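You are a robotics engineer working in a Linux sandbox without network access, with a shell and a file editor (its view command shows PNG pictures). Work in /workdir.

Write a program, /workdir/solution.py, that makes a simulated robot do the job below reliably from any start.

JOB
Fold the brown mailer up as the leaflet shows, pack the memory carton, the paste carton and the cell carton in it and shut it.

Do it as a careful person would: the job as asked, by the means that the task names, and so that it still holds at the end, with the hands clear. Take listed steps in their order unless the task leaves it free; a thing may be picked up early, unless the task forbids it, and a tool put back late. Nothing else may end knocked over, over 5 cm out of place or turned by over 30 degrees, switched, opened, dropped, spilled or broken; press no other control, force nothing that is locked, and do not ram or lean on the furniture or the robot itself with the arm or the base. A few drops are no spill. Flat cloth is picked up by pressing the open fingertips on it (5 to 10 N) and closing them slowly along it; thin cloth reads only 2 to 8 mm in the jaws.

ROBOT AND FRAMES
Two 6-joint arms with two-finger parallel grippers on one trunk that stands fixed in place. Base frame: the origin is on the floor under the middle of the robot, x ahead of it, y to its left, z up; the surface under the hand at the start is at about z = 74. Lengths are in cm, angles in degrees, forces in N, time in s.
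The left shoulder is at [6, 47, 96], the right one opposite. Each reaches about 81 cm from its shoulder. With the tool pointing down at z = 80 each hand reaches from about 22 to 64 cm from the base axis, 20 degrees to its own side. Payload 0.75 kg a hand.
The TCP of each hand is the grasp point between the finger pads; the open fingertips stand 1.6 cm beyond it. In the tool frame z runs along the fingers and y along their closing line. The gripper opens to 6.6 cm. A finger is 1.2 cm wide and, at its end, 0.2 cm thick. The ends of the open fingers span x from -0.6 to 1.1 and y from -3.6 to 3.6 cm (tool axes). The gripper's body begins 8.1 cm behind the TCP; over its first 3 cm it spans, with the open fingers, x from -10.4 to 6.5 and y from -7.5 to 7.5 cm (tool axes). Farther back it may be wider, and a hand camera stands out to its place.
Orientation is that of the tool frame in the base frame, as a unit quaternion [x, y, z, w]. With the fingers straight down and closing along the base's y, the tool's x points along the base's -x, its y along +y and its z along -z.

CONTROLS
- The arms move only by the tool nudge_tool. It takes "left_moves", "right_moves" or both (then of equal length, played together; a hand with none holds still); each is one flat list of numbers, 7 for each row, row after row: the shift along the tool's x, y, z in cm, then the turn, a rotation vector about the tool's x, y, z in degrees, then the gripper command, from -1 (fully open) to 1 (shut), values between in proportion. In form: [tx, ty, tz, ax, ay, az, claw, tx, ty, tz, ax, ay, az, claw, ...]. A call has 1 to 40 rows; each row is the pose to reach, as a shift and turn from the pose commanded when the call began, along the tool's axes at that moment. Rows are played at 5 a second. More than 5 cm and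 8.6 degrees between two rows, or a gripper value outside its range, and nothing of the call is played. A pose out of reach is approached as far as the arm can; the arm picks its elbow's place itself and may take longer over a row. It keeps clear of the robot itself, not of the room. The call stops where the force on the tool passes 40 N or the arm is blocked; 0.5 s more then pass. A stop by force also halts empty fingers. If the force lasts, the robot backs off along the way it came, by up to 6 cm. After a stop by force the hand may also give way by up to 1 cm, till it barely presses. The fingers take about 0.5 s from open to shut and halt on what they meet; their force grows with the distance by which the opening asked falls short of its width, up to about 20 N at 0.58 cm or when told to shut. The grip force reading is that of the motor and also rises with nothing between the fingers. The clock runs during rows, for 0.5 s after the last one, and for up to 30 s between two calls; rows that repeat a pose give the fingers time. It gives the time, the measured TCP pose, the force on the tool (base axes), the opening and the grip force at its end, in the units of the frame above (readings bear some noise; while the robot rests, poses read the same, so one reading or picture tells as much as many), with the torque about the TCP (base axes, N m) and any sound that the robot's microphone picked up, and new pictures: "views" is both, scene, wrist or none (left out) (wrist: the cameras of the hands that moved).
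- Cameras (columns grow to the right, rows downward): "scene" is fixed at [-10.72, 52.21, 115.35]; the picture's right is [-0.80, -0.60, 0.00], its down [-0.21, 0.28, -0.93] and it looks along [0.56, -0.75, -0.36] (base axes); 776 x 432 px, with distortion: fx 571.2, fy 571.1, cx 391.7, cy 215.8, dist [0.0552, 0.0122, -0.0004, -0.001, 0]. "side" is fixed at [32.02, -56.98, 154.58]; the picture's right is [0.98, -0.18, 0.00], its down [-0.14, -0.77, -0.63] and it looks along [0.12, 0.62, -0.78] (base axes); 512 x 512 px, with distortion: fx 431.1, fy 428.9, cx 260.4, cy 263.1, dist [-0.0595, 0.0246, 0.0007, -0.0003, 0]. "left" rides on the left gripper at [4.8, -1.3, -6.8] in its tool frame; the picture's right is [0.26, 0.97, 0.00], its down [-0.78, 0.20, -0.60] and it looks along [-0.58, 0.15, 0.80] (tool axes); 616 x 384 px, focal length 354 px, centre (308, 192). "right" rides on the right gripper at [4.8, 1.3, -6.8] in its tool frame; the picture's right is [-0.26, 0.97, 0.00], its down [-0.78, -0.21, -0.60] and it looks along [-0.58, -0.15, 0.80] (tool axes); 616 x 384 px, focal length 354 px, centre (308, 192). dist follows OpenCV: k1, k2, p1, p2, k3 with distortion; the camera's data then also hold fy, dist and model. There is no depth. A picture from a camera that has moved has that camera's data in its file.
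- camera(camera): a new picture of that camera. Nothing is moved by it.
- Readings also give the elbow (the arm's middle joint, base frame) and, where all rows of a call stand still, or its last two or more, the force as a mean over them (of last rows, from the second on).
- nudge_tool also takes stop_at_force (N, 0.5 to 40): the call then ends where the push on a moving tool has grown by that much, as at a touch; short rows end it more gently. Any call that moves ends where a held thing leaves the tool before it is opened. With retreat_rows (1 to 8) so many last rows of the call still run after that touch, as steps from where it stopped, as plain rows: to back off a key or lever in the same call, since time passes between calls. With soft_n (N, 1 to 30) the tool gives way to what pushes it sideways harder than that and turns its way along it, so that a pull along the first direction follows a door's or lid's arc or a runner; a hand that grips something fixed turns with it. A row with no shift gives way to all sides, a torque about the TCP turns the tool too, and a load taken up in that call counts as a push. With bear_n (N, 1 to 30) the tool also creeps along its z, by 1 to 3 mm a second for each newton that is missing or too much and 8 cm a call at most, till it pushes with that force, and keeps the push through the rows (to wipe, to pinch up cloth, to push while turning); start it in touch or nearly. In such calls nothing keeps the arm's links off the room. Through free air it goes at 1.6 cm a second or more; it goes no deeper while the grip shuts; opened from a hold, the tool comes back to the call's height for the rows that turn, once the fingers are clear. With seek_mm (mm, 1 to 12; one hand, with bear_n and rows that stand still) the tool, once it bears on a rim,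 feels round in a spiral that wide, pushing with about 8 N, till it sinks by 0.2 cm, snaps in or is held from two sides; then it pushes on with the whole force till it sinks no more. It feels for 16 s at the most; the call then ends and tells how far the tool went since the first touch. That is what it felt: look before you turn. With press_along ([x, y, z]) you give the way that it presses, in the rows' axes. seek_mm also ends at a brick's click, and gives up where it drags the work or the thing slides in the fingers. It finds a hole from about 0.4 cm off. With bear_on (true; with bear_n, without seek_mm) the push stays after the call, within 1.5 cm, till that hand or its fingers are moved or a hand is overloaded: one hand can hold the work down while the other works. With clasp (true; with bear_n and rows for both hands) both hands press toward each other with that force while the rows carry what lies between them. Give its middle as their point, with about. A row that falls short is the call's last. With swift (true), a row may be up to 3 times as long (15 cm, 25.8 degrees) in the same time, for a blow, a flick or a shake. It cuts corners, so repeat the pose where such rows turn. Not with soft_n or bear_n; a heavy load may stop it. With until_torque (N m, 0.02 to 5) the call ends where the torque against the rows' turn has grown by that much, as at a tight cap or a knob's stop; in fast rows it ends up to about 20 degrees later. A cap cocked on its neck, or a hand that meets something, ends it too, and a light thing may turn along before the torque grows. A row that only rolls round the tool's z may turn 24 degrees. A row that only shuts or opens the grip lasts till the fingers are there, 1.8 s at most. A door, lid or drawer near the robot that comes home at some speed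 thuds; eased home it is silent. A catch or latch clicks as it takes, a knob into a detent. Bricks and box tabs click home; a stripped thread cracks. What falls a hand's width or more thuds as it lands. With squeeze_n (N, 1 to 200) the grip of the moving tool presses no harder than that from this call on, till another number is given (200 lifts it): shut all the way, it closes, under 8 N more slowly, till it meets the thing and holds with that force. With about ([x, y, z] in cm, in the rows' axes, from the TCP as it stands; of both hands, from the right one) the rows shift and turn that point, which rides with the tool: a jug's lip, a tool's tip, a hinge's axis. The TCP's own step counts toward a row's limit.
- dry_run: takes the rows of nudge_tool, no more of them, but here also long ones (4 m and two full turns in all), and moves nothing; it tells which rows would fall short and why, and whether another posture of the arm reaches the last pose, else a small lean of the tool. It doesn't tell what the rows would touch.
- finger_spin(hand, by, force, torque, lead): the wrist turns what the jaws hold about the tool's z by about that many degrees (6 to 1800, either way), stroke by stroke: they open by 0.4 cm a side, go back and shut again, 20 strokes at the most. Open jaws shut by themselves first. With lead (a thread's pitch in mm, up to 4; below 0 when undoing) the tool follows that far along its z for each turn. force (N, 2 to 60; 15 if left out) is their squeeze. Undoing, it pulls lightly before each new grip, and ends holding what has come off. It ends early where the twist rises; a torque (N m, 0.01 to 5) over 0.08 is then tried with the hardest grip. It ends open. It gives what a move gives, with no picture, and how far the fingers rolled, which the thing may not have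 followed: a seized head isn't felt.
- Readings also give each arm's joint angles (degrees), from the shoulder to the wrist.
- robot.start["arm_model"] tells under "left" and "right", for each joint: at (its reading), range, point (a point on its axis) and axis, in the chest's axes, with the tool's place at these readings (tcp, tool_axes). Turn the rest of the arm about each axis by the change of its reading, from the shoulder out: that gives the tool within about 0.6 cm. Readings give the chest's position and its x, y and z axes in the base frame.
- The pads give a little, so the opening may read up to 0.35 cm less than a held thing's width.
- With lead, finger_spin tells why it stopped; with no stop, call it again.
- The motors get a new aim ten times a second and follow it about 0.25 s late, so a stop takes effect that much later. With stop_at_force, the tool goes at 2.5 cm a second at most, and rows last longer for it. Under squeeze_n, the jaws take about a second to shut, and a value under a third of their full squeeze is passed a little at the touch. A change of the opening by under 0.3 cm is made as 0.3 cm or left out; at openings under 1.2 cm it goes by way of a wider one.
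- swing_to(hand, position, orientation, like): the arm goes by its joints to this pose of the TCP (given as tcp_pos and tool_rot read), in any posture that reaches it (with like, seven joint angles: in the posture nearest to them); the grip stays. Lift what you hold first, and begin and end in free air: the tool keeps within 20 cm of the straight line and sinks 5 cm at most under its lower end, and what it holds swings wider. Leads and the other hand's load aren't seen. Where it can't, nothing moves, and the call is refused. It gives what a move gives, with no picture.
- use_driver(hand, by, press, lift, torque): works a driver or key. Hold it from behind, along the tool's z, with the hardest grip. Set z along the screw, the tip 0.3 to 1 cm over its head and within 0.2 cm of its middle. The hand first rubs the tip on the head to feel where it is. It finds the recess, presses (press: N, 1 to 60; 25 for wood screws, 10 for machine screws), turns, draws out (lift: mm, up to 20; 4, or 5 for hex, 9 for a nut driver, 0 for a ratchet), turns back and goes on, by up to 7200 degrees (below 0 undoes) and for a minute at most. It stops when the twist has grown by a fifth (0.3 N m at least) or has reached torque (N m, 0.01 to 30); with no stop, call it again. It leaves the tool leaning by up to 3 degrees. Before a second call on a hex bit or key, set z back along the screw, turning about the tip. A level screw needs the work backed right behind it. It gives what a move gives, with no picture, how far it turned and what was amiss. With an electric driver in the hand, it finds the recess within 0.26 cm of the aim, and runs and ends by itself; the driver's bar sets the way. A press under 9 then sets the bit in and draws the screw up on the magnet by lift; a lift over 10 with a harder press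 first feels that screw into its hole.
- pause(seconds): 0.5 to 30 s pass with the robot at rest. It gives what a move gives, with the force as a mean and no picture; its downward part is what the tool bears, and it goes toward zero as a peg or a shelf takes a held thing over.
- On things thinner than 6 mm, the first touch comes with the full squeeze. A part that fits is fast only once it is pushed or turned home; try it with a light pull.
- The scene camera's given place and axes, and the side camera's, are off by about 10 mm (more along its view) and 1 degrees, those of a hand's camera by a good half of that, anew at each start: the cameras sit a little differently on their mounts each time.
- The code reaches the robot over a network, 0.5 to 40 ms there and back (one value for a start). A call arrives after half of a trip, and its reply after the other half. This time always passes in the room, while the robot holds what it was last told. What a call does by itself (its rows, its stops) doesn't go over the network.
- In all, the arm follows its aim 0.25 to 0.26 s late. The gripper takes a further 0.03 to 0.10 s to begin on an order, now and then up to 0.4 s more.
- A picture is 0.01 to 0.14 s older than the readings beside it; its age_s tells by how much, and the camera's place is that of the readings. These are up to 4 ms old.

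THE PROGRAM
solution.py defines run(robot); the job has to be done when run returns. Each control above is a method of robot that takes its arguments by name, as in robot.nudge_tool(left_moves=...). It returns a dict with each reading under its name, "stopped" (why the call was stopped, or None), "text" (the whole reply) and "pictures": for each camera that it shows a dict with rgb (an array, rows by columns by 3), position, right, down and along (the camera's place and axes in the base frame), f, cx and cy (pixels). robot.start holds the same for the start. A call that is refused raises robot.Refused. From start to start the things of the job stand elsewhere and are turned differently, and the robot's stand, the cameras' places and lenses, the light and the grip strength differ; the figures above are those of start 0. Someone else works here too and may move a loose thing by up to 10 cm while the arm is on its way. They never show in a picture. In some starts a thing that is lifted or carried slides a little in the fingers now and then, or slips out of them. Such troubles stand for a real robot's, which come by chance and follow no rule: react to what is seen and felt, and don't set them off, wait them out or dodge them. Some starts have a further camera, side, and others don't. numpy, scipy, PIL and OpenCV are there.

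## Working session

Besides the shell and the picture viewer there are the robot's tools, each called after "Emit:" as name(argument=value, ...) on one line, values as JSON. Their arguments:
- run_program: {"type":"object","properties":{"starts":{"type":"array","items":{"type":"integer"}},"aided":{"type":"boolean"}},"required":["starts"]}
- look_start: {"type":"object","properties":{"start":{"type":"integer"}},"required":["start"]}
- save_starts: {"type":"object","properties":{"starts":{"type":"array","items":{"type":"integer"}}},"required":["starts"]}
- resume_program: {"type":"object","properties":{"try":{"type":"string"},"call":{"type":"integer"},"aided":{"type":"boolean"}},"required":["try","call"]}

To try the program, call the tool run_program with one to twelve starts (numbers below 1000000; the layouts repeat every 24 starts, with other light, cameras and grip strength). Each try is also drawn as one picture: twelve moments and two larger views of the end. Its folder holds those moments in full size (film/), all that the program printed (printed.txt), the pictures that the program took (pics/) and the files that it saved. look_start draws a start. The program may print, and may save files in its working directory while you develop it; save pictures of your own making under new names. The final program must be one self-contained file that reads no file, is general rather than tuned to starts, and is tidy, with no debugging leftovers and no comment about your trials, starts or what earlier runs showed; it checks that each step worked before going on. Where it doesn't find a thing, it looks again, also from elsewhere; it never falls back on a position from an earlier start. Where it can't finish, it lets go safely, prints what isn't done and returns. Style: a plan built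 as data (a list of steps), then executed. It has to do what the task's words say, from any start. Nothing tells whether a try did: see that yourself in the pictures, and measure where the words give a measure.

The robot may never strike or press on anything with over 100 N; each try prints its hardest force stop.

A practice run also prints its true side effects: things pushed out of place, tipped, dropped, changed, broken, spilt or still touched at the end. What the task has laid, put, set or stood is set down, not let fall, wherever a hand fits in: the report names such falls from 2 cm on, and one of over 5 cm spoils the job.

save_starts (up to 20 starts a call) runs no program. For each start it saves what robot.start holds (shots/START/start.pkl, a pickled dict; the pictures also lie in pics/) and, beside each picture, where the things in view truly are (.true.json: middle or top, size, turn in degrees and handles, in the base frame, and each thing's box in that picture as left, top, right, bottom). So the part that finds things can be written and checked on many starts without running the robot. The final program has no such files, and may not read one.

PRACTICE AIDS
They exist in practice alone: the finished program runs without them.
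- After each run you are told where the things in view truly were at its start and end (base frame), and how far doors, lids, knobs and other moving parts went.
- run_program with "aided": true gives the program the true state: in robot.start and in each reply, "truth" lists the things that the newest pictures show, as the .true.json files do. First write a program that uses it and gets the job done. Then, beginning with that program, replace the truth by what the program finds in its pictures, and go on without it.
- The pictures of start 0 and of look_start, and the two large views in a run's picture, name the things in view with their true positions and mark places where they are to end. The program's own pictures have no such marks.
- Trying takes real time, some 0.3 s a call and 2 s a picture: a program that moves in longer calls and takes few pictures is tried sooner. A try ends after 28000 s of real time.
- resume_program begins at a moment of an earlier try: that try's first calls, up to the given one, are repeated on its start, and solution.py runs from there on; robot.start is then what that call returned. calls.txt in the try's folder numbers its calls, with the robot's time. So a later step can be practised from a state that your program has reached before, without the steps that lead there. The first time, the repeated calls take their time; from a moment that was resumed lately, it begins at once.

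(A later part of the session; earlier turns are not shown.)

```bash
cd /workdir && cat src/fold.py
```

```text
# ---------------------------------------------------------------- a hand at work

class Worker:
    """One hand. Poses about the mailer are written for the left hand; the right one mirrors them."""

    def __init__(self, bench, side):
        self.bench, self.side, self.body, self.arm = bench, side, bench.body, bench.body[side]

    def pose(self, *args, **options):
        return frame_at(self.bench.mailer.place, self.side)(*args, **options)

    def move(self, *poses, **options):
        self.body.move(**options, **{self.side: list(poses)})

    def swing(self, pose, dwell=0):
        self.body.swing(dwell, **{self.side: pose})

    def choose(self, poses, *choices, **options):
        return self.body.choose(self.side, poses, *choices, **options)

    def own(self, panel):
        return f"{self.side} {panel}"

    def approach(self, pose):
        """Goes to a pose near the mailer. Unless the other hand holds it, it may have been moved meanwhile."""
        self.swing(pose, dwell=0 if self.bench.holder else 2)
        if not self.bench.holder:
            self.bench.confirm(self.side)

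    def withdraw(self, *outcomes):
        """Stands by, and sees what has become of the creases that were worked."""
        self.bench.stand_by(self.side)
        self.bench.inspect(*outcomes)

    def touch(self, pose, force, step=0.4):
        self.move(pose.raised(1.6))
        self.move(pose.raised(0.5), pose.pushing(force), step=step, dwell=1)

    def let_go(self):
        """Comes away from whatever the hand touches or pinches."""
        hand = self.arm.goal
        if hand.tip[2] < TABLE + STAND_BY[0][2] - 1 or hand.shut or self.arm.width < 1:
            loose = hand.opened(min(self.arm.width + 3, OPEN) if hand.shut else hand.width)
            back = 3 if hand.shut else 0
            self.move(hand.raised(0), loose, loose, loose.backed(back).raised(2),
                      loose.backed(back + 2).raised(7), squeeze=200)
        self.bench.stand_by(self.side)


def release(bench):
    if bench.holder:
        worker, bench.holder = bench.holder[0], None
        worker.let_go()


def steer(bench, goal):
    """One stage of the blank's way to a place, with fingertips that press on it."""
    body, force = bench.body, 9
    end, ways = next_stage(bench, bench.mailer.place[:3], goal, hindrance(bench, *bench.cartons.values()))
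    body.swing(2, **{side: way[0].raised(6) for side, way in ways.items()})
    bench.confirm(*ways)
    body.move(**{side: way[0].raised(1.5) for side, way in ways.items()})
    body.move(step=0.4, dwell=1, **{side: [way[0].raised(0.5), way[0].pushing(force)] for side, way in ways.items()})
    body.move(step=1, dwell=1, **{side: [
        replace(hand, push=force * (ahead / max(2 * np.linalg.norm(ahead), 0.2) - (0, 0, 1)))
        for hand, ahead in zip(way, np.gradient([hand.tip for hand in way], axis=0))] for side, way in ways.items()})
    body.move(**{side: [way[-1].pushing(force), way[-1].raised(0.7), way[-1].raised(6)] for side, way in ways.items()})
    bench.mailer.place[:3] = end
    bench.stand_by(*ways)
    bench.inspect()


# ---------------------------------------------------------------- folding
# Folded card springs back, so each crease is bent well past its place and kept there a while.

ENDS = {"back": 1, "front": -1}
EAR_LENGTH = 4.55


class Folder(Worker):
    """The holds and strokes that make the box."""

    def hold(self, way):
        release(self.bench)
        way(self)
        self.bench.holder = self, way
        self.bench.inspect()

    def press(self, spot, angles, force):
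        self.approach(self.pose((*spot, 6), aim(*angles)))
        self.touch(self.pose((*spot, 0.35), aim(*angles)), force)

    def press_floor(self):
        """Bears on the floor with the hand turned so that both walls can rise beside it."""
        def poses(camera):
            return [self.pose((-1.5, 1, z), aim(-80, 45, camera)) for z in (0.35, 6)]

        self.press((-1.5, 1), (-80, 45, *self.choose(poses, (15, 25, 0, 35, -12, 45))), 14)

    def press_side(self):
        self.press((1, 13.5), (-90, 43, 180), 18)

    def wall_grip(self, width, part=0.0, place=None):
        """Jaws round the front wall, `part` of the way from upright to how it leans."""
        frame = frame_at(self.bench.mailer.place if place is None else place, self.side)
        lean = part * 5 * cos(self.bench.folds["front wall"])
        return frame((-WALL_X - lean, 3, 4.2), aim(-90, 40, 90), width, shut=width <= CARD)

    def pinch_wall(self, force=8):
        grip = self.wall_grip
        self.approach(grip(4, 1).raised(9))
        self.move(grip(4, 1).raised(3), grip(4, 1), grip(2.5, 0.5), grip(1.5))
        self.move(grip(CARD), dwell=3)
        self.move(grip(CARD).pushing(force), dwell=1)
        if not 0.1 < self.arm.width < 0.7:
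            raise Failed("the front wall isn't between the fingers")

    def drag_box(self, goal):
        self.pinch_wall(force=0)
        start = self.bench.mailer.place[:3]
        places = np.linspace(start, start + (*(goal - start)[:2], wrap(goal[2] - start[2])), 6)
        self.move(*(self.wall_grip(CARD, place=place) for place in places), step=1, turn=4, dwell=3)
        self.bench.mailer.place[:3] = goal
        self.let_go()
        self.bench.inspect()

    def ear_frame(self, end, x, wall=None):
        """Axes on the crease of an ear: y out along the flat ear, z off its wall."""
        name, sign = f"{end} wall", SIDES[self.side]
        axes, shift = self.bench.mailer.folded({} if wall is None else {name: wall}).frames()[name]
        return Frame(shift + axes @ vec(x * ENDS[end], EAR_Y * sign, 0), axes * (1, sign, 1))

    def scoop_ear(self, end):
        """One fingertip stands by the crease; the other takes the ear's edge, close to the table, and turns it up."""
        def pose(lean, angle=-2.5, shut=False):
            axes = rot_x(angle) @ rot_y(-lean) @ aim(90, 0, 180)
            return self.ear_frame(end, 8)((0, -1.3, CARD), axes, EAR_LENGTH + 0.9 if shut else OPEN, -1, shut=shut)

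        pose = partial(pose, *self.choose(lambda lean: [pose(lean), pose(lean, 38, True)], (0, 5, 10, 15, -8)))
        self.approach(pose().raised(6))
        self.touch(pose(), 10, step=0.3)
        self.move(pose(shut=True).pushing(10), dwell=6, squeeze=7)
        self.move(*(pose(angle, True).pushing(10) for angle in (-5, -5, 38)), turn=7.5)
        loose = replace(pose(38), width=OPEN)
        self.move(loose.raised(1), loose.raised(1), loose.raised(6), squeeze=200)
        self.withdraw({self.own(f"{end} ear"): 17})

    def lift_wall(self, end):
        """Slips a finger under the bent ear, pinches it, and lifts its wall by it."""
        ear, wall = (self.bench.folds[name] for name in (self.own(f"{end} ear"), f"{end} wall"))
        along, top, rest = aim(-90, 40, 180)[:, 2], 65, 29

        def edge(angle):
            return vec(0, EAR_LENGTH * cos(angle), CARD / 2 + EAR_LENGTH * sin(angle))

        def under(x, pitch, angle=ear, out=0.0, up=0.0):
            tip = edge(angle) + along * min((edge(ear)[2] - CARD) / cos(40), 2) + (0, out, up)
            return self.ear_frame(end, x)(tip, aim(-90, 40, 180) @ rot_y(pitch * ENDS[end]), 3.3, 1)

        def grip(x, pitch, angle, width=CARD, force=0.0):
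            return self.ear_frame(end, x, angle)((0, 1.22, 1.6), aim(-90, 40, 180) @ rot_y(pitch * ENDS[end]),
                                                 width, 0, (0, 0, force), width <= CARD)

        way = self.choose(lambda *way: [under(*way, out=2.2), grip(*way, wall), grip(*way, top)],
                          (8.2, 7.2), (25, 18, 10, 2))
        under, grip = partial(under, *way), partial(grip, *way)
        self.approach(under(out=2.2, up=6))
        self.move(under(out=2.2, up=1.5))
        self.move(under(out=2.2, up=0.3), under(out=1.2), under(out=-0.3),
                  *(under(angle) for angle in (25, 35) if angle > ear), grip(wall, 2), step=0.7)
        self.move(grip(wall), dwell=3)
        self.move(*(grip(angle, force=4) for angle in np.linspace(wall + 7, top, 9)), dwell=1)
        self.move(*(grip(top + (rest - top) * part, force=4 - 4 * part) for part in np.linspace(0, 1, 6)))
        loose = grip(rest, 2.5)
        self.move(loose, loose, loose.backed(4), loose.backed(4).raised(5))
        self.withdraw({f"{end} wall": 28, self.own(f"{end} ear"): 25})

    def fork(self, angle, force=0.0, y=None, gap=0.0, low=True, width=4.0):
        """Open jaws round the side of the lid, whose back rests on one fingertip."""
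        radius = 8.6 if low else np.interp(angle, (30, 88, 114), (18, 18.6, 8.6))
        y = np.interp(angle, (60, 90), (6.2 if low else 4, 6.2)) if y is None else y
        along = aim(np.interp(angle, (30, 88, 114, 143), (-70, -90, -82, -80)),
                    np.interp(angle, (88, 114, 143), (64, 58, 56)), 0)[:, 2]
        normal = vec(-sin(angle), 0, cos(angle))
        tip = vec(WALL_X + radius * cos(angle), y, CARD / 2 + radius * sin(angle)) - (CARD / 2 + gap) * normal
        return self.pose(tip, facing(along, normal), width, -1, normal * force)

    def sweep_back(self, top=143, seconds=15):
        """Leads the back wall over by the lid: far out while it is low, near its crease from upright on."""
        folds = self.bench.folds
        low = folds["back wall"] > 55
        start = folds["back wall"] + folds["lid"] * (0.3 if low else 0.65)
        fork = partial(self.fork, low=low, width=5 if top < 100 else 4)
        self.approach(fork(start, y=17 if low else 12, gap=2).raised(4))
        self.move(fork(start, y=15 if low else 11, gap=2), fork(start, gap=2), fork(start))
        self.move(*(fork(angle, min((angle - start) / 20, np.interp(angle, (90, 114, 140), (1.5, 2.8, 4))))
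                    for angle in np.linspace(start, top, 2 + int((top - start) / 7))), step=2)
        self.body.wait(seconds)
        self.move(*(fork(angle, (angle - 83) / 25, low=True) for angle in np.linspace(top, 83, 2 + (top - 83) // 9)),
                  fork(83, gap=2, low=True), fork(83, y=16, gap=2, low=True))
        self.withdraw({"back wall": 86, "lid": 0, **({self.own("back ear"): 0} if top > 100 else {})})

    def sweep_front(self, top=143, seconds=10):
        """The shut fingers push the front wall over from outside."""
        def pose(angle, force=0.0, gap=0.0):
            x, z = ((6.22 * cos(angle) + 0.45, 6.22 * sin(angle) - 1.3) if angle <= 90 else
                    (4.9 * cos(angle) + 0.45 * sin(angle), 4.9 * sin(angle) - 0.35 * cos(angle)))
            return self.pose((-WALL_X - x - gap, -5, CARD / 2 + z), aim(0, 22, 180),
                             push=force * vec(sin(angle), 0, cos(angle)))

        start = self.bench.folds["front wall"]
        self.approach(pose(start, gap=1).raised(7))
        self.move(pose(start, gap=1))
        self.move(*(pose(angle, min(4, (angle - start) / 9)) for angle in np.linspace(start, top, 12)))
        self.body.wait(seconds)
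        self.move(*(pose(angle, (angle - 85) / 17) for angle in np.linspace(top, 85, 5)[1:]),
                  pose(78, gap=1), pose(78, gap=1).raised(9))
        self.withdraw({"front wall": 84, self.own("front ear"): 0})

    def fold_ear(self, end):
        """The shut fingers lead an ear in about its crease. At the back, the wall gives way
        meanwhile, and the gripper has to be in front of the lid's wing before it goes in."""
        sign, top = ENDS[end], 162 if end == "back" else 138
        hinge = 5.3 + 3.5 * cos(self.bench.folds[f"{end} wall"])

        def pose(angle, force=0.0, gap=0.55, radius=3.1):
            x = np.interp(angle, (60, 130), (hinge, 6.4)) if end == "back" else hinge
            azimuth = np.interp(angle, (0, 45), (-84, -72)) if end == "back" else -90
            tip = sign * (x - radius * sin(angle) + gap * cos(angle)), EAR_Y + radius * cos(angle) + 0.3 * sin(angle), 3.5
            return self.pose(tip, aim(azimuth, 61, azimuth - 90), push=-force * vec(sign * cos(angle), sin(angle), 0))

        self.approach(pose(0, gap=2.2, radius=7).raised(4))
        self.move(pose(0, gap=2.2, radius=6.5), pose(0, gap=2, radius=3.4))
        self.move(pose(0, 3, radius=3.4), pose(20, 3, radius=3.3), pose(42, 3), step=1.2, dwell=1)
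        self.move(*(pose(angle, 2) for angle in np.linspace(58, top, 7)), step=1.2)
        self.body.wait(8)
        self.move(*map(pose, (135, 120, 105, 85, 65)), pose(65).backed(6), pose(65).backed(7).raised(6), step=1.2)
        self.withdraw({self.own(f"{end} ear"): 86, f"{end} wall": 68 if end == "back" else 87})

    def lift_side(self):
        """A finger pad takes the flat side's outer edge and lifts it by friction."""
        def pose(y, z, inward=0.0, down=0.0):
            return self.pose((-2.5, y, z), aim(-90, 20, 180), 3, 1, (0, -inward, -down))

        def arc(angle, force=0.0, out=0.0):
            radius = np.interp(angle, (0, 3, 6, 10, 15, 22, 30, 60), (12.98, 12.96, 12.9, 12.75, 12.5, 12.2, 12, 11.8))
            return pose(SIDE_Y + radius * cos(angle) + out, 0.1 + radius * sin(angle),
                        force * cos(angle), force * sin(angle) / 2)

        self.approach(pose(EDGE_Y + 1.2, 6))
        self.touch(pose(EDGE_Y + 1.2, 0.1), 2)
        self.move(pose(EDGE_Y + 1, 0.1, 1.5, 2), pose(EDGE_Y, 0.1, 1.5, 2), pose(EDGE_Y, 0.1, 4, 2), step=0.3, dwell=1)
        self.move(*(arc(angle, 4) for angle in (1, 3, 6, 10, 15, 22, 30, 41, 52, 63, 74)), dwell=5)
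        self.move(arc(59, out=1.2), arc(44, out=2.5), arc(29, out=3.7), arc(29, out=3.7).raised(4))
        self.withdraw({self.own("outer wall"): 32})

    def roll_pose(self, outer, top, inner, force=2.5, gap=0.0):
        """One fingertip on the inner wall's back; the other comes to lie outside the outer wall."""
        angle = outer + top + inner
        along = np.interp(angle, (55, 140, 200, 235), (3.2, 3.2, 4, 4.2))
        y, z, _ = (vec(SIDE_Y, CARD / 2, 0) + (TOP_Y - SIDE_Y) * heading(outer) + (INNER_Y - TOP_Y) * heading(outer + top)
                   + along * heading(angle) + (CARD / 2 + 0.26 * max(sin(angle), 0) + gap) * heading(angle - 90))
        axes = rot_y(np.interp(angle, (55, 150), (0, -21))) @ aim(-90, np.interp(angle, (55, 120, 200, 250), (45, 32, 14, 0)), 180)
        return self.pose((-0.7, y, max(z, CARD)), axes, np.interp(angle, (125, 170, 195, 225), (0, 6, 6, 4.4)), -1,
                         force * vec(0, -sin(angle), cos(angle)))

    def roll_side(self):
        """Rolls the side wall up and over the ears, pinches it flat and slides its tab home."""
        def pinch(y, z, tilt, width, force, shut=True):
            return self.pose((-0.7, y, z), rot_y(-21) @ aim(-90, tilt, 180), width, -1, (0, force, 0), shut)

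        creases, roll = [self.own(name) for name in ("outer wall", "wall top", "inner wall")], self.roll_pose
        start, clicks = vec(*(self.bench.folds[name] for name in creases)), self.body.clicks
        under, out = roll(*start, 0, 1.5), self.bench.mailer.axes[:, 1] * SIDES[self.side]
        self.approach(under.moved(5.5 * out).raised(5))
        self.move(under.moved(4 * out).raised(0.5), under)
        self.move(*(roll(*start + vec(91 - start[0], 8, 8) * part, 1.5 * part) for part in np.linspace(0, 1, 5)), step=1.5)
        self.move(*(roll(91, top, 12) for top in (45, 60, 75, 85)), step=1.5)
        self.move(*(roll(91, 90, inner) for inner in (20, 32, 45)), step=1)
        self.move(pinch(5.4, 2.7, 0, 4, 2, False), pinch(6.3, 2.1, -6, 2.9, 3, False), step=1)
        self.move(pinch(6.6, 2.1, -6, 2.4, 3), dwell=3)
        self.move(pinch(7.6, 2.6, 0, 1.4, 5), pinch(8, 3, 5, 1, 5), turn=3, dwell=3)
        self.move(pinch(8, 2.6, 0, 1, 0), dwell=1)
        self.move(pinch(8, 2.6, 0, 1, 0), dwell=3, squeeze=7)
        self.move(pinch(8, 1.4, 0, 1, 0).pushing(16), step=0.3, dwell=3)
        loose = self.arm.goal.opened(3)
        self.move(loose, loose, loose.backed(7), loose.backed(7).raised(4), squeeze=200)
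        if self.body.clicks > clicks:
            self.bench.locked.add(self.side)
        self.withdraw(*(dict(zip(creases, angles)) for angles in ((90, 88, 92), (47, 53, 44), (25, 5, 10))))

    def seat_side(self):
        """Presses on the rolled wall's top till its tab clicks into the slot."""
        top, clicks = self.pose((0, 8.5, 6.7), rot_y(-21) @ aim(-90, 0, 180)), self.body.clicks
        self.approach(top.raised(6))
        self.touch(top, 10)
        self.move(top.pushing(14), dwell=3)
        self.move(top.raised(1), top.raised(6))
        self.withdraw()
        if self.body.clicks > clicks or self.bench.folds[self.own("outer wall")] > 84:
            self.bench.locked.add(self.side)

    def fold_wing(self):
        def pose(angle, force=0.0, gap=0.55, radius=4.3):
            azimuth = np.interp(angle, (20, 110), (-90, -70))
            tip = WALL_X - radius * sin(angle) + gap * cos(angle), WING_Y + radius * cos(angle) + 0.4 * sin(angle), 11.6
            return self.pose(tip, aim(azimuth, 75, azimuth - 90), push=-force * heading(angle))

        self.approach(pose(0, gap=2, radius=9))
        self.move(pose(0, gap=2))
        self.move(*(pose(angle, 2.7) for angle in np.linspace(0, 165, 13)), step=1.3)
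        self.body.wait(8)
        self.move(*map(pose, (150, 130, 110, 90, 75)), pose(75).backed(5), step=1.5)
        self.withdraw({self.own("wing"): 100})

    def fold_tuck(self):
        """Pinches the tuck from above and turns it forward."""
        def pose(lid, tuck, force=0.0, width=CARD, along=2.0):
            axes = aim(0, lid + tuck + min(force, tuck), 90)
            return self.pose(on_tuck(lid, tuck, along), axes, width, shut=width <= CARD).pushing(force)

        lid, tuck, top = self.bench.folds["lid"], self.bench.folds["tuck"], 96
        self.approach(self.pose(on_tuck(lid, tuck, 7.3), aim(-35, 15, 90), 5))
        self.move(pose(lid, tuck, width=4))
        self.move(pose(lid, tuck), dwell=3)
        self.move(*(pose(*angles, 6) for angles in np.linspace((lid, tuck), (-3, top), 14)))
        self.body.wait(10)
        self.move(pose(-2, 90, 4), pose(-1, 75, 2), pose(0, 60))
        loose = pose(0, 60, width=4)
        self.move(loose, loose, loose.backed(7))
        self.withdraw({"tuck": 55, "lid": 0})

    def shut_lid(self):
        """Open jaws straddle the corner of lid and tuck, bend the tuck in and lead it
        behind the front wall; then the fingertip that rests on the lid presses it shut."""
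        def corner(lid, tuck, gap, force):
            tilt, spot = max(0, lid - 25), on_tuck(lid, tuck, 3.8, CARD / 2)
            depth = CARD / 2 - (spot - on_tuck(lid, tuck, 0)) @ vec(cos(lid), 0, sin(lid))
            return self.pose(spot, aim(0, tilt, 90), depth / cos(lid - tilt) + gap, -1).pushing(force)

        def on_lid(lid, tilt, width, force):
            return self.pose(on_tuck(lid, 0, 6.5 - LID_LENGTH, CARD / 2), aim(0, tilt, 90), width, 1,
                             -force * vec(cos(lid), 0, sin(lid)))

        tucks = np.linspace(self.bench.folds["tuck"] + 5, 118, 5)
        self.approach(corner(0, tucks[0], 0.6, 0).raised(6))
        self.move(corner(0, tucks[0], 0.6, 0).raised(1),
                  *(corner(0, tuck, 0.6, force) for tuck, force in zip(tucks, (0, 3, 4, 5, 6))),
                  *(corner(lid, 120, 0.4, 6) for lid in (8, 16, 25)), step=1.2)
        self.move(corner(25, 122, -0.2, 4), squeeze=11, dwell=3)
        self.move(*(corner(lid, 122, -0.2, 4) for lid in (35, 45, 52, 59, 64)), step=1.5)
        self.move(on_lid(75, 25, 4.5, 4), on_lid(76, 8, OPEN, 5), on_lid(80, 8, OPEN, 7), on_lid(90, 8, OPEN, 12),
                  step=1.2, squeeze=200, dwell=5)
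        self.body.wait(5)
        self.move(*(on_lid(90, 8, OPEN, 0).raised(height) for height in (0, 1, 6)))
        self.withdraw({"lid": 91, "tuck": 89})


def on_tuck(lid, tuck, along, off=0.0):
    """A point `along` the tuck from its crease and `off` its back, with the back wall upright."""
    def way(angle):
        return vec(-sin(angle), 0, cos(angle))

    return (vec(WALL_X, 0, CARD / 2 + WALL_HEIGHT) + LID_LENGTH * way(lid)
            + along * way(lid + tuck) + off * way(lid + tuck - 90))
```

```bash
cd /workdir && cat src/layout.py src/pack.py
```

```text
# ---------------------------------------------------------------- room on the table
# Maps are arrays over CELLS, the table's plane in steps of GRAIN.

GRAIN = 0.5
CELLS = np.stack(np.meshgrid(np.arange(8, 92, GRAIN), np.arange(-72, 44, GRAIN), TABLE, indexing="ij"), -1)[:, :, 0]

# Half the size of the strips about the mailer's floor in which the hands come down low.
HANDS_ROOM = np.array([(10, 28, 0), (13.5, 9, 0)])

# The fingers as three boxes in the tool's axes: half their width, their thickness, where they begin, their length.
FINGER_TIERS = ((1, 0.9, 0, 1.6), (1.7, 1.9, -2.5, 2.5), (3, 2.8, -8, 5.5))


def grown(area, margin):
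    return cv2.distanceTransform((~area).astype(np.uint8), cv2.DIST_L2, 5) * GRAIN <= margin


def covered(*outlines):
    """The cells within any of these convex outlines."""
    area = np.zeros(CELLS.shape[:2], np.uint8)
    for outline in outlines:
        corners = np.rint((outline - CELLS[0, 0])[:, 1::-1] / GRAIN).astype(np.int32)
        cv2.fillConvexPoly(area, cv2.convexHull(corners), 1)
    return area > 0


def footprint(thing):
    return covered(*(thing.faces[name].corners @ axes.T + shift for name, (axes, shift) in thing.frames().items()))


def even_cells(views, seeds, taken, tops):
    """Where most pictures show the colour that they have at the seeds, and no edge."""
    even, total = np.zeros((2, *seeds.shape))
    for view in views:
        (eye, axes), pixels = view.pose(), view.project(CELLS)
        layers = np.array([read_off(cv2.GaussianBlur(layer, (0, 0), 1.2), pixels) for layer in view.colours()])
        hidden = covered(*(eye + (top - eye) * (TABLE - eye[2]) / (top[:, 2:] - eye[2]) for top in tops))
        seen = np.isfinite(read_off(view.layer("light"), pixels)) & ((CELLS - eye) @ axes[:, 2] > 3)
        seen &= ~grown(taken | hidden, 1.8)
        if (seen & seeds).sum() > 60:
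            layers = (layers - np.median(layers[:, seen & seeds], 1)[:, None, None]) * vec(1, 2, 2)[:, None, None]
            edge = np.linalg.norm(np.hypot(*np.gradient(layers, axis=(1, 2))), axis=0) > 0.035
            alike = (np.abs(layers[0]) < 0.5) & (np.hypot(*layers[1:]) < 0.16) & ~grown(edge, 0.5)
            weight = seen * (eye[2] - TABLE) / np.linalg.norm(CELLS - eye, axis=2) ** 3
            even, total = even + weight * alike, total + weight
    return ~grown(even <= 0.7 * total, 0.5)


def joined(area, seeds):
    """The pieces of an area that hold some of the seeds."""
    pieces = cv2.connectedComponents(area.astype(np.uint8), connectivity=4)[1]
    return area & (np.bincount(pieces[seeds], minlength=pieces.max() + 1) > 12)[pieces]


def bare_tables(views, mailer, cartons):
    """The free top of the table that the things lie on, and that of the table next to it."""
    tops = [carton.gather("corners") for carton in cartons]
    taken, x, y = footprint(mailer) | covered(*tops), CELLS[..., 0], CELLS[..., 1]
    among = covered(np.vstack([*tops, mailer.origin]))
    seeds = grown(among, 2) | grown(taken, 5) & (x > mailer.origin[0]) & (y > mailer.origin[1] - 10)
    even = even_cells(views, seeds, taken, tops)
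    known = CELLS[joined(even, seeds) | among]
    low, high = known.min(0) - 1, known.max(0) + 1
    within = ((CELLS >= low) & (CELLS <= high)).all(2)
    table = (grown(joined(even, grown(taken, 5)), 1.2) | grown(taken, 3)) & within
    seeds = (np.abs(y - low[1] + 3.5) < 1.2) & (x > low[0] + 8)
    beside = joined(even_cells(views, seeds, taken, tops), seeds) & (x > low[0] + 2) & (y < low[1])
    return table, ~grown(~grown(table | grown(beside, 1.2), 2.5), 2.5)


def within_reach(side, radius):
    return np.linalg.norm((CELLS - shoulder(side))[..., :2], axis=2) < radius


def look_up(area, points):
    index = np.rint((points[..., :2] - CELLS[0, 0, :2]) / GRAIN).astype(int).clip(0, np.array(area.shape) - 1)
    return area[index[..., 0], index[..., 1]]


def laid_out(points, places):
    """Points of a thing's own frame, for each of many places (x, y, turn) of the thing."""
    c, s = cos(places[..., 2:3]), sin(places[..., 2:3])
    return np.stack([places[..., :1] + c * points[:, 0] - s * points[:, 1],
                     places[..., 1:2] + s * points[:, 0] + c * points[:, 1]], -1)


def outline(thing):
    return thing.at(0, 0, 0).gather("corners")


def hindrance(bench, *things):
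    """How deep each cell lies in something that the blank must not run into.
    Over the table's near edge and over its left one it may hang."""
    cells = CELLS[bench.table]
    beside = (CELLS[..., 0] < cells[:, 0].min() + 4) | (CELLS[..., 1] > cells[:, 1].max() - 4)
    free = (bench.tables | beside | grown(footprint(bench.blanks[0]), 1.5)) & (CELLS[..., 0] > 13)
    for thing in things:
        free &= ~footprint(thing)
    return cv2.distanceTransform(grown(~free, 1.2).astype(np.uint8), cv2.DIST_L2, 5) * GRAIN


def flat_place(bench):
    """Where to start folding: as near to the best place as there is room for the blank and the hands."""
    depth, sides = hindrance(bench), HANDS_ROOM[0] * CUBE
    places = WORK + np.array(list(product(np.arange(-5.5, 0.1, 0.5), range(-4, 1), [0])))
    cost = 0.05 * np.linalg.norm(places - WORK, axis=1) + 0.3 * look_up(depth, laid_out(sides, places)).max(1)
    cost += look_up(depth, laid_out(outline(bench.mailer), places)).max(1)
    cost += (CELLS[bench.table][:, 0].min() + 9.5 - places[:, 0]).clip(0)
    return places[np.argmin(cost)]


def steering_poses(side, start, end, both, lean):
    """Fingertips that rest on the blank and go with it from one place to another."""
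    spot = vec(1.5, 0, 0) + rot_z(-(start[2] + end[2]) / 2)[:, 1] * 11 * SIDES[side] if both else vec(4, 0, 0)
    tips = laid_out(spot[None], np.linspace(start, end, 6))[:, 0]
    return [Hand(vec(*tip, TABLE + 0.35), aim(-75 * SIDES[side], lean, 180)) for tip in tips]


def next_stage(bench, start, goal, depth):
    """A short move of the blank toward its goal that runs into nothing and that
    the hands can make. Turning it takes both hands; shifting it, one."""
    way = vec(*goal[:2] - start[:2], wrap(goal[2] - start[2]))
    shifts = [way[:2] * 15 / max(15, np.linalg.norm(way[:2])), *product(np.arange(-12, 13, 2), repeat=2)]
    moves = np.array([(*shift, way[2].clip(-limit, limit)) for shift in shifts for limit in (0, 15, 30, 50)])
    passed = start + moves * np.linspace(0.2, 1, 5)[:, None, None]
    cost = np.hypot(*(way - moves)[:, :2].T) + 0.4 * np.abs(way - moves)[:, 2]
    corners = outline(bench.mailer)
    cost += 8 * (look_up(depth, laid_out(corners, passed)).max(2)
                 - look_up(depth, laid_out(corners, goal)).max() - 0.5).clip(0).mean(0)
    for move in moves[np.argsort(cost, kind="stable")]:
        for sides in (SIDES, ["right"], ["left"])[:1 if move[2] else 3]:
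            poses = {side: partial(steering_poses, side, start, start + move, len(sides) > 1) for side in sides}
            try:
                return start + move, {side: poses[side](*bench.body.choose(side, poses[side], (33, 45)))
                                      for side in sides}
            except Unreachable:
                continue
    raise Failed("the blank is out of reach")


def work_area(bench):
    """The cells that the blank passes over on its way and that the hands need for folding it."""
    route, depth = [bench.mailer.place[:3]], hindrance(bench)
    while len(route) < 9 and not near(route[-1], bench.flat_place):
        route.append(next_stage(bench, route[-1], bench.flat_place, depth)[0])
    places = [place for a, b in zip(route, route[1:] + [bench.flat_place])
              for place in np.linspace(a, b - (0, 0, b[2] - a[2] - wrap(b[2] - a[2])), 8)]
    blank = grown(np.any([footprint(bench.mailer.at(*place)) for place in places], 0), 1.5)
    return blank | covered(*(np.vstack([place + CUBE * size for place in (bench.flat_place, WORK)])
                             for size in HANDS_ROOM))


def free_places(carton, area, turns):
    """Places at which the carton lies wholly within the area."""
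    places = np.array([(*cell[:2], turn) for cell in CELLS[::3, ::3][area[::3, ::3]] for turn in turns]).reshape(-1, 3)
    return places[look_up(area, laid_out(carton.at(0, 0, 0).gather("rim")[::4], places)).all(1)]


def clearance(hands, points, load=0.0):
    """How far the hand, with a flat load of this length in its jaws, stays from the points."""
    least = np.inf
    for hand in hands:
        fingers = [vec(x, hand.width / 2 + y, 1) * ((-1, -1, z), (1, 1, z + length)) for x, y, z, length in FINGER_TIERS]
        boxes = np.array(fingers + [box[[0, -1]] for box in GRIPPER_BOXES])
        local, off = (points - hand.tcp) @ hand.axes, points - hand.tip
        gaps = np.linalg.norm(local - local.clip(boxes.min(1)[:, None], boxes.max(1)[:, None]), axis=2).min(0)
        if load:
            gaps = np.minimum(gaps, np.maximum(np.hypot(*off[:, :2].T) - load / 2 - 0.5, np.abs(off[:, 2] - 0.55) - 0.9))
        least = min(least, gaps.min(initial=np.inf))
    return least


# ---------------------------------------------------------------- moving the cartons

# Where each carton lies in the box: y, and by how much the hand leans off the side wall.
SLOTS = {"memory": (-4.1, -12), "paste": (0.3, 0), "cell": (4.4, 12)}
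LEANS = (15, 8, 0, -10, 25, -20, 35, -30, 45, -40)
PACKING_LEANS = (15, 12, 18)
CARRY_HEIGHT, RIM_HEIGHT = 3.2, 7.6

# Ways round the standing lid, in the mailer's frame.
DETOURS = [[(x, y * sign) for x, y in spots] for spots in ([(5, 25)], [(-9, 18)], [(7, 27), (-7, 24)], [(-7, 24), (7, 27)])
           for sign in SIDES.values()]


def grip(carton, lean, flip, spare=0.0):
    """Jaws across the carton's width, leaning along its length; open by `spare`, or shut."""
    tip = carton.point(0.6 * cos(flip) * sin(lean) / cos(lean), 0, 0.35)
    return Hand(tip, carton.axes @ aim(flip, lean, flip), min(carton.size[1] + spare, OPEN), shut=not spare)


class Packer(Worker):
    """The moves of a hand with a carton."""

    def room(self, name, load=0.0):
        """Rates poses by their distance from the mailer and the other cartons."""
        things = [self.bench.mailer] + [carton for carton in self.bench.cartons.values() if carton.name != name]
        points = np.vstack([thing.gather("rim")[::2] for thing in things] + [self.bench.mailer.gather("spread")])
        points = points[points[:, 2] > TABLE + 0.6]
        return lambda hands: clearance(hands, points, load) - 0.2

    def can_grip(self, carton, lean, flip, room, margin=0.15):
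        hand = grip(carton, lean, flip, 2.2)
        poses = [hand, hand.raised(RIM_HEIGHT)]
        return self.arm.ease(poses) > margin and room(poses) > margin

    def grips(self, carton, room, leans=LEANS, margin=0.15):
        return (way for way in product(leans, (0, 180)) if self.can_grip(carton, *way, room, margin))

    def travel(self, goal, room, heights=(0, 6, 14), dwell=0):
        """Swings to a pose, round or over the mailer where that is in the way."""
        start = self.arm.goal

        def stations(height, detour, part):
            first, last = start.raised(height), goal.raised(max(start.tip[2] + height - goal.tip[2], 0) if height else 0)
            level = max(first.tip[2], last.tip[2]) - TABLE
            between = [replace(first.toward(last, part), tip=self.bench.mailer.point(*spot, level)) for spot in detour]
            return [first, *between, last, goal] if height else [*between, goal]

        def poses(*way):
            stops = [start, *stations(*way)]
            if self.arm.ease(stops[1:-1]) < 0:
                return stops
            return [hand for a, b in zip(stops, stops[1:]) for hand in self.arm.flight(a, b)]

        *stops, last = stations(*self.choose(poses, heights, [[], *DETOURS], (0.5, 0, 1), room=room))
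        for stop in stops:
            self.swing(stop)
        self.swing(last, dwell)

    def come_to(self, name, hand):
        """Hovers over a pose at the carton, and makes sure that the carton is still there."""
        carton = self.bench.cartons[name]
        before, room = carton.place.copy(), self.room(name)

        def hover(ahead, height):
            return [hand.moved(hand.axes[:, 0] * (ahead, ahead, 0)).backed(3).raised(height)]

        self.bench.step_aside(OTHER[self.side])
        self.travel(*hover(*self.choose(hover, (2.5, 0), (4, 2), room=room)), room, dwell=3)
        self.bench.look_at_carton(name, self.side)
        if not near(carton.place, before - (0, 0, 180 * round((before[2] - carton.place[2]) / 180), 0, 0, 0), 2):
            raise Failed(f"the {name} carton has been moved")

    def feel_grip(self, carton):
        if abs(self.arm.width - carton.size[1] + 0.1) > 0.5:
            raise Failed(f"the {carton.name} carton isn't between the fingers")

    def pick(self, carton, lean, flip, height):
        self.move(grip(carton, lean, flip, 2.2).raised(2.5), dwell=1)
        self.move(grip(carton, lean, flip, 2.2), step=0.8, dwell=1)
        self.move(grip(carton, lean, flip), dwell=4)
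        self.feel_grip(carton)
        self.body.carrying = True
        self.move(grip(carton, lean, flip).raised(height), step=1.5, dwell=1)
        self.feel_grip(carton)

    def put_down(self, hand, spare):
        self.move(hand.raised(0.8), step=1.5)
        self.move(hand.pushing(3), step=0.4, dwell=2)
        self.body.carrying = False
        self.move(hand.opened(min(hand.width + spare, OPEN)), dwell=3)

    @contextmanager
    def carrying(self, name, lean, flip, height):
        """Picks a carton up, and puts it back if it can't be brought to its place."""
        carton = self.bench.cartons[name]
        self.come_to(name, grip(carton, lean, flip, 2.2))
        origin = carton.at(*carton.place)
        try:
            self.pick(carton, lean, flip, height)
            yield
        except Failed:
            if self.body.carrying and abs(self.arm.width - carton.size[1]) < 0.6:
                home = grip(origin, lean, flip)
                self.move(replace(self.arm.goal, shut=True).raised(max(TABLE + height - self.arm.goal.tip[2], 0)))
                self.swing(home.raised(height))
                self.put_down(home, 2.2)
                carton.place[:] = origin.place
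            raise
        finally:
            self.body.carrying = False

    def leave(self, name):
        """Rises from a carton that has been let go, and sees how it lies."""
        hand = self.arm.goal
        self.move(hand.backed(3), hand.backed(4).raised(4.5), step=1.5, dwell=2)
        self.bench.look_at_carton(name, self.side)
        self.retire(name)

    def retire(self, name):
        self.travel(stand_by_pose(self.side), self.room(name))
        self.bench.stand_by(OTHER[self.side])

    def carry(self, name, way, place):
        carton = self.bench.cartons[name]
        hand = grip(carton.at(*place), *way)
        with self.carrying(name, *way, CARRY_HEIGHT):
            self.travel(hand.raised(CARRY_HEIGHT), self.room(name, carton.size[0]), heights=(0,))
            self.feel_grip(carton)
            self.put_down(hand, 2.2)
        carton.place[:3] = place
        self.leave(name)

    def sliding_poses(self, carton, place, lean):
        out = carton.origin - shoulder(self.side)
        azimuth = np.degrees(np.arctan2(out[1], out[0]))
        return [Hand(vec(*spot, TABLE + carton.size[2]), aim(azimuth, lean, azimuth + 180))
                for spot in (carton.place[:2], place[:2])]

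    def slide(self, name, lean, place):
        """Draws a carton over the table with the shut fingers pressing on its top."""
        carton = self.bench.cartons[name]
        self.come_to(name, self.sliding_poses(carton, place, lean)[0].opened(OPEN))
        start, end = self.sliding_poses(carton, place, lean)
        self.touch(start, 6)
        self.move(*(replace(hand, push=2.5 * unit(end.tip - start.tip) - (0, 0, 6)) for hand in (start, end)), step=1, dwell=1)
        self.move(end.pushing(6), end.raised(1.5))
        carton.place[:3] = place
        self.move(end.raised(2.5).opened(OPEN))
        self.leave(name)

    def pack(self, name, way):
        """Lowers a carton into its slot, close to the back wall so that the tuck will pass."""
        bench, carton = self.bench, self.bench.cartons[name]
        y, roll = SLOTS[name]

        def lying(x, height=0.0):
            return carton.at(*bench.mailer.point(x, y, 0)[:2], bench.mailer.place[2],
                             CARD + height + carton.size[1] / 2 * abs(sin(roll)), 0, roll)

        home = min(WALL_X - CARD / 2 - carton.size[0] / 2, 1.0)
        with self.carrying(name, *way, RIM_HEIGHT):
            self.travel(grip(lying(-2, RIM_HEIGHT), way[0], 0), self.room(name, carton.size[0]), heights=(0,), dwell=3)
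            self.feel_grip(carton)
            carton.place[:] = lying(-2, RIM_HEIGHT).place
            bench.look_at_load(name, self.side)
            bench.inspect(cameras=[camera for camera in bench.mounts if camera != OTHER[self.side]])
            slid = self.arm.now().tip - grip(carton, way[0], 0).tip

            def hand(x, height=0.0):
                return grip(lying(x, height), way[0], 0).moved(slid)

            self.move(hand(home - 0.3, RIM_HEIGHT), step=1, dwell=2)
            self.move(hand(home - 0.3, 2), hand(home + 0.3, 1), step=1)
            self.feel_grip(carton)
            self.put_down(hand(home + 0.2), 0.7)
        carton.place[:] = (*lying(home).place[:3], CARD, 0, 0)
        loose = self.arm.goal
        self.move(loose.backed(3), loose.backed(9), loose.backed(10).opened(OPEN), step=1.5, dwell=2)
        bench.inspect(cameras=[camera for camera in bench.mounts if camera != OTHER[self.side]])
        bench.look_at_carton(name, self.side)
        self.retire(name)


def open_table(bench, name, margin):
    """The cells at least `margin` from the other cartons, and clear of the mailer and the table's edges."""
    others = covered(*(carton.gather("corners") for carton in bench.cartons.values() if carton.name != name))
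    return ~grown(~bench.tables, 0.5) & ~grown(others, margin) & ~grown(footprint(bench.mailer), 1.5)


def find_carry(bench, packers, carton, area, suits):
    """The handiest move that brings a carton to a place in the area that suits, if there is one."""
    room, options = packers[0].room(carton.name), []
    places = free_places(carton, area & open_table(bench, carton.name, 2.5), carton.place[2] + np.arange(-180, 180, 20))
    cost = np.linalg.norm((places - carton.place[:3]) * (1, 1, 0.04), axis=1) + 20 * ~look_up(bench.table, places)
    for packer in packers:
        for lean, flip in list(packer.grips(carton, room))[:4]:
            wrists = laid_out(-(WRIST_TO_TCP + 1.6) * sin(lean) * heading(flip)[None], places)[:, 0]
            within = np.linalg.norm(wrists - shoulder(packer.side)[:2], axis=1) < 58
            options += [(cost[k] + 0.3 * abs(lean - 15), packer, (lean, flip), places[k]) for k in np.flatnonzero(within)]
    for _, packer, way, place in sorted(options, key=lambda option: option[0]):
        moved = carton.at(*place)
        if packer.can_grip(moved, *way, room, 0.3) and suits(moved):
            return partial(packer.carry, carton.name, way, place)
    return None


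def find_slide(bench, packers, carton):
    """The shortest slide that brings a carton to where a hand can grip it, if there is one."""
    room, lane = packers[0].room(carton.name), open_table(bench, carton.name, 1) | grown(footprint(carton), 1)
    places, rim = free_places(carton, lane, carton.place[2:3]), carton.at(0, 0, 0).gather("rim")[::4]
    places = places[look_up(lane, laid_out(rim, np.linspace(carton.place[:3], places, 12))).all((0, 2))]
    places = places[np.argsort(np.hypot(*(places - carton.place[:3])[:, :2].T))][:150]
    for leans, place, packer in product((LEANS[:4], LEANS), places, packers):
        if any(packer.grips(carton.at(*place), room, leans, 0.7)):
            with suppress(Unreachable):
                lean, = packer.choose(partial(packer.sliding_poses, carton, place), (30, 40, 50, 57), room=room)
                return partial(packer.slide, carton.name, lean, place)
    return None


def find_move(bench, packers, name, area, suits=lambda carton: True):
    """A move that brings a carton to a place in the area that suits, or else nearer to a hand that can."""
    carton, room = bench.cartons[name], packers[0].room(name)
    idle = [packer for packer in packers if not any(packer.grips(carton, room))]
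    if len(idle) == len(packers):
        return find_slide(bench, packers, carton)
    move = find_carry(bench, packers, carton, area, suits)
    if move or not idle:
        return move
    return find_carry(bench, packers, carton, bench.table & within_reach(idle[0].side, 68),
                      lambda moved: any(idle[0].grips(moved, room, LEANS[:5], 0.6)))
```

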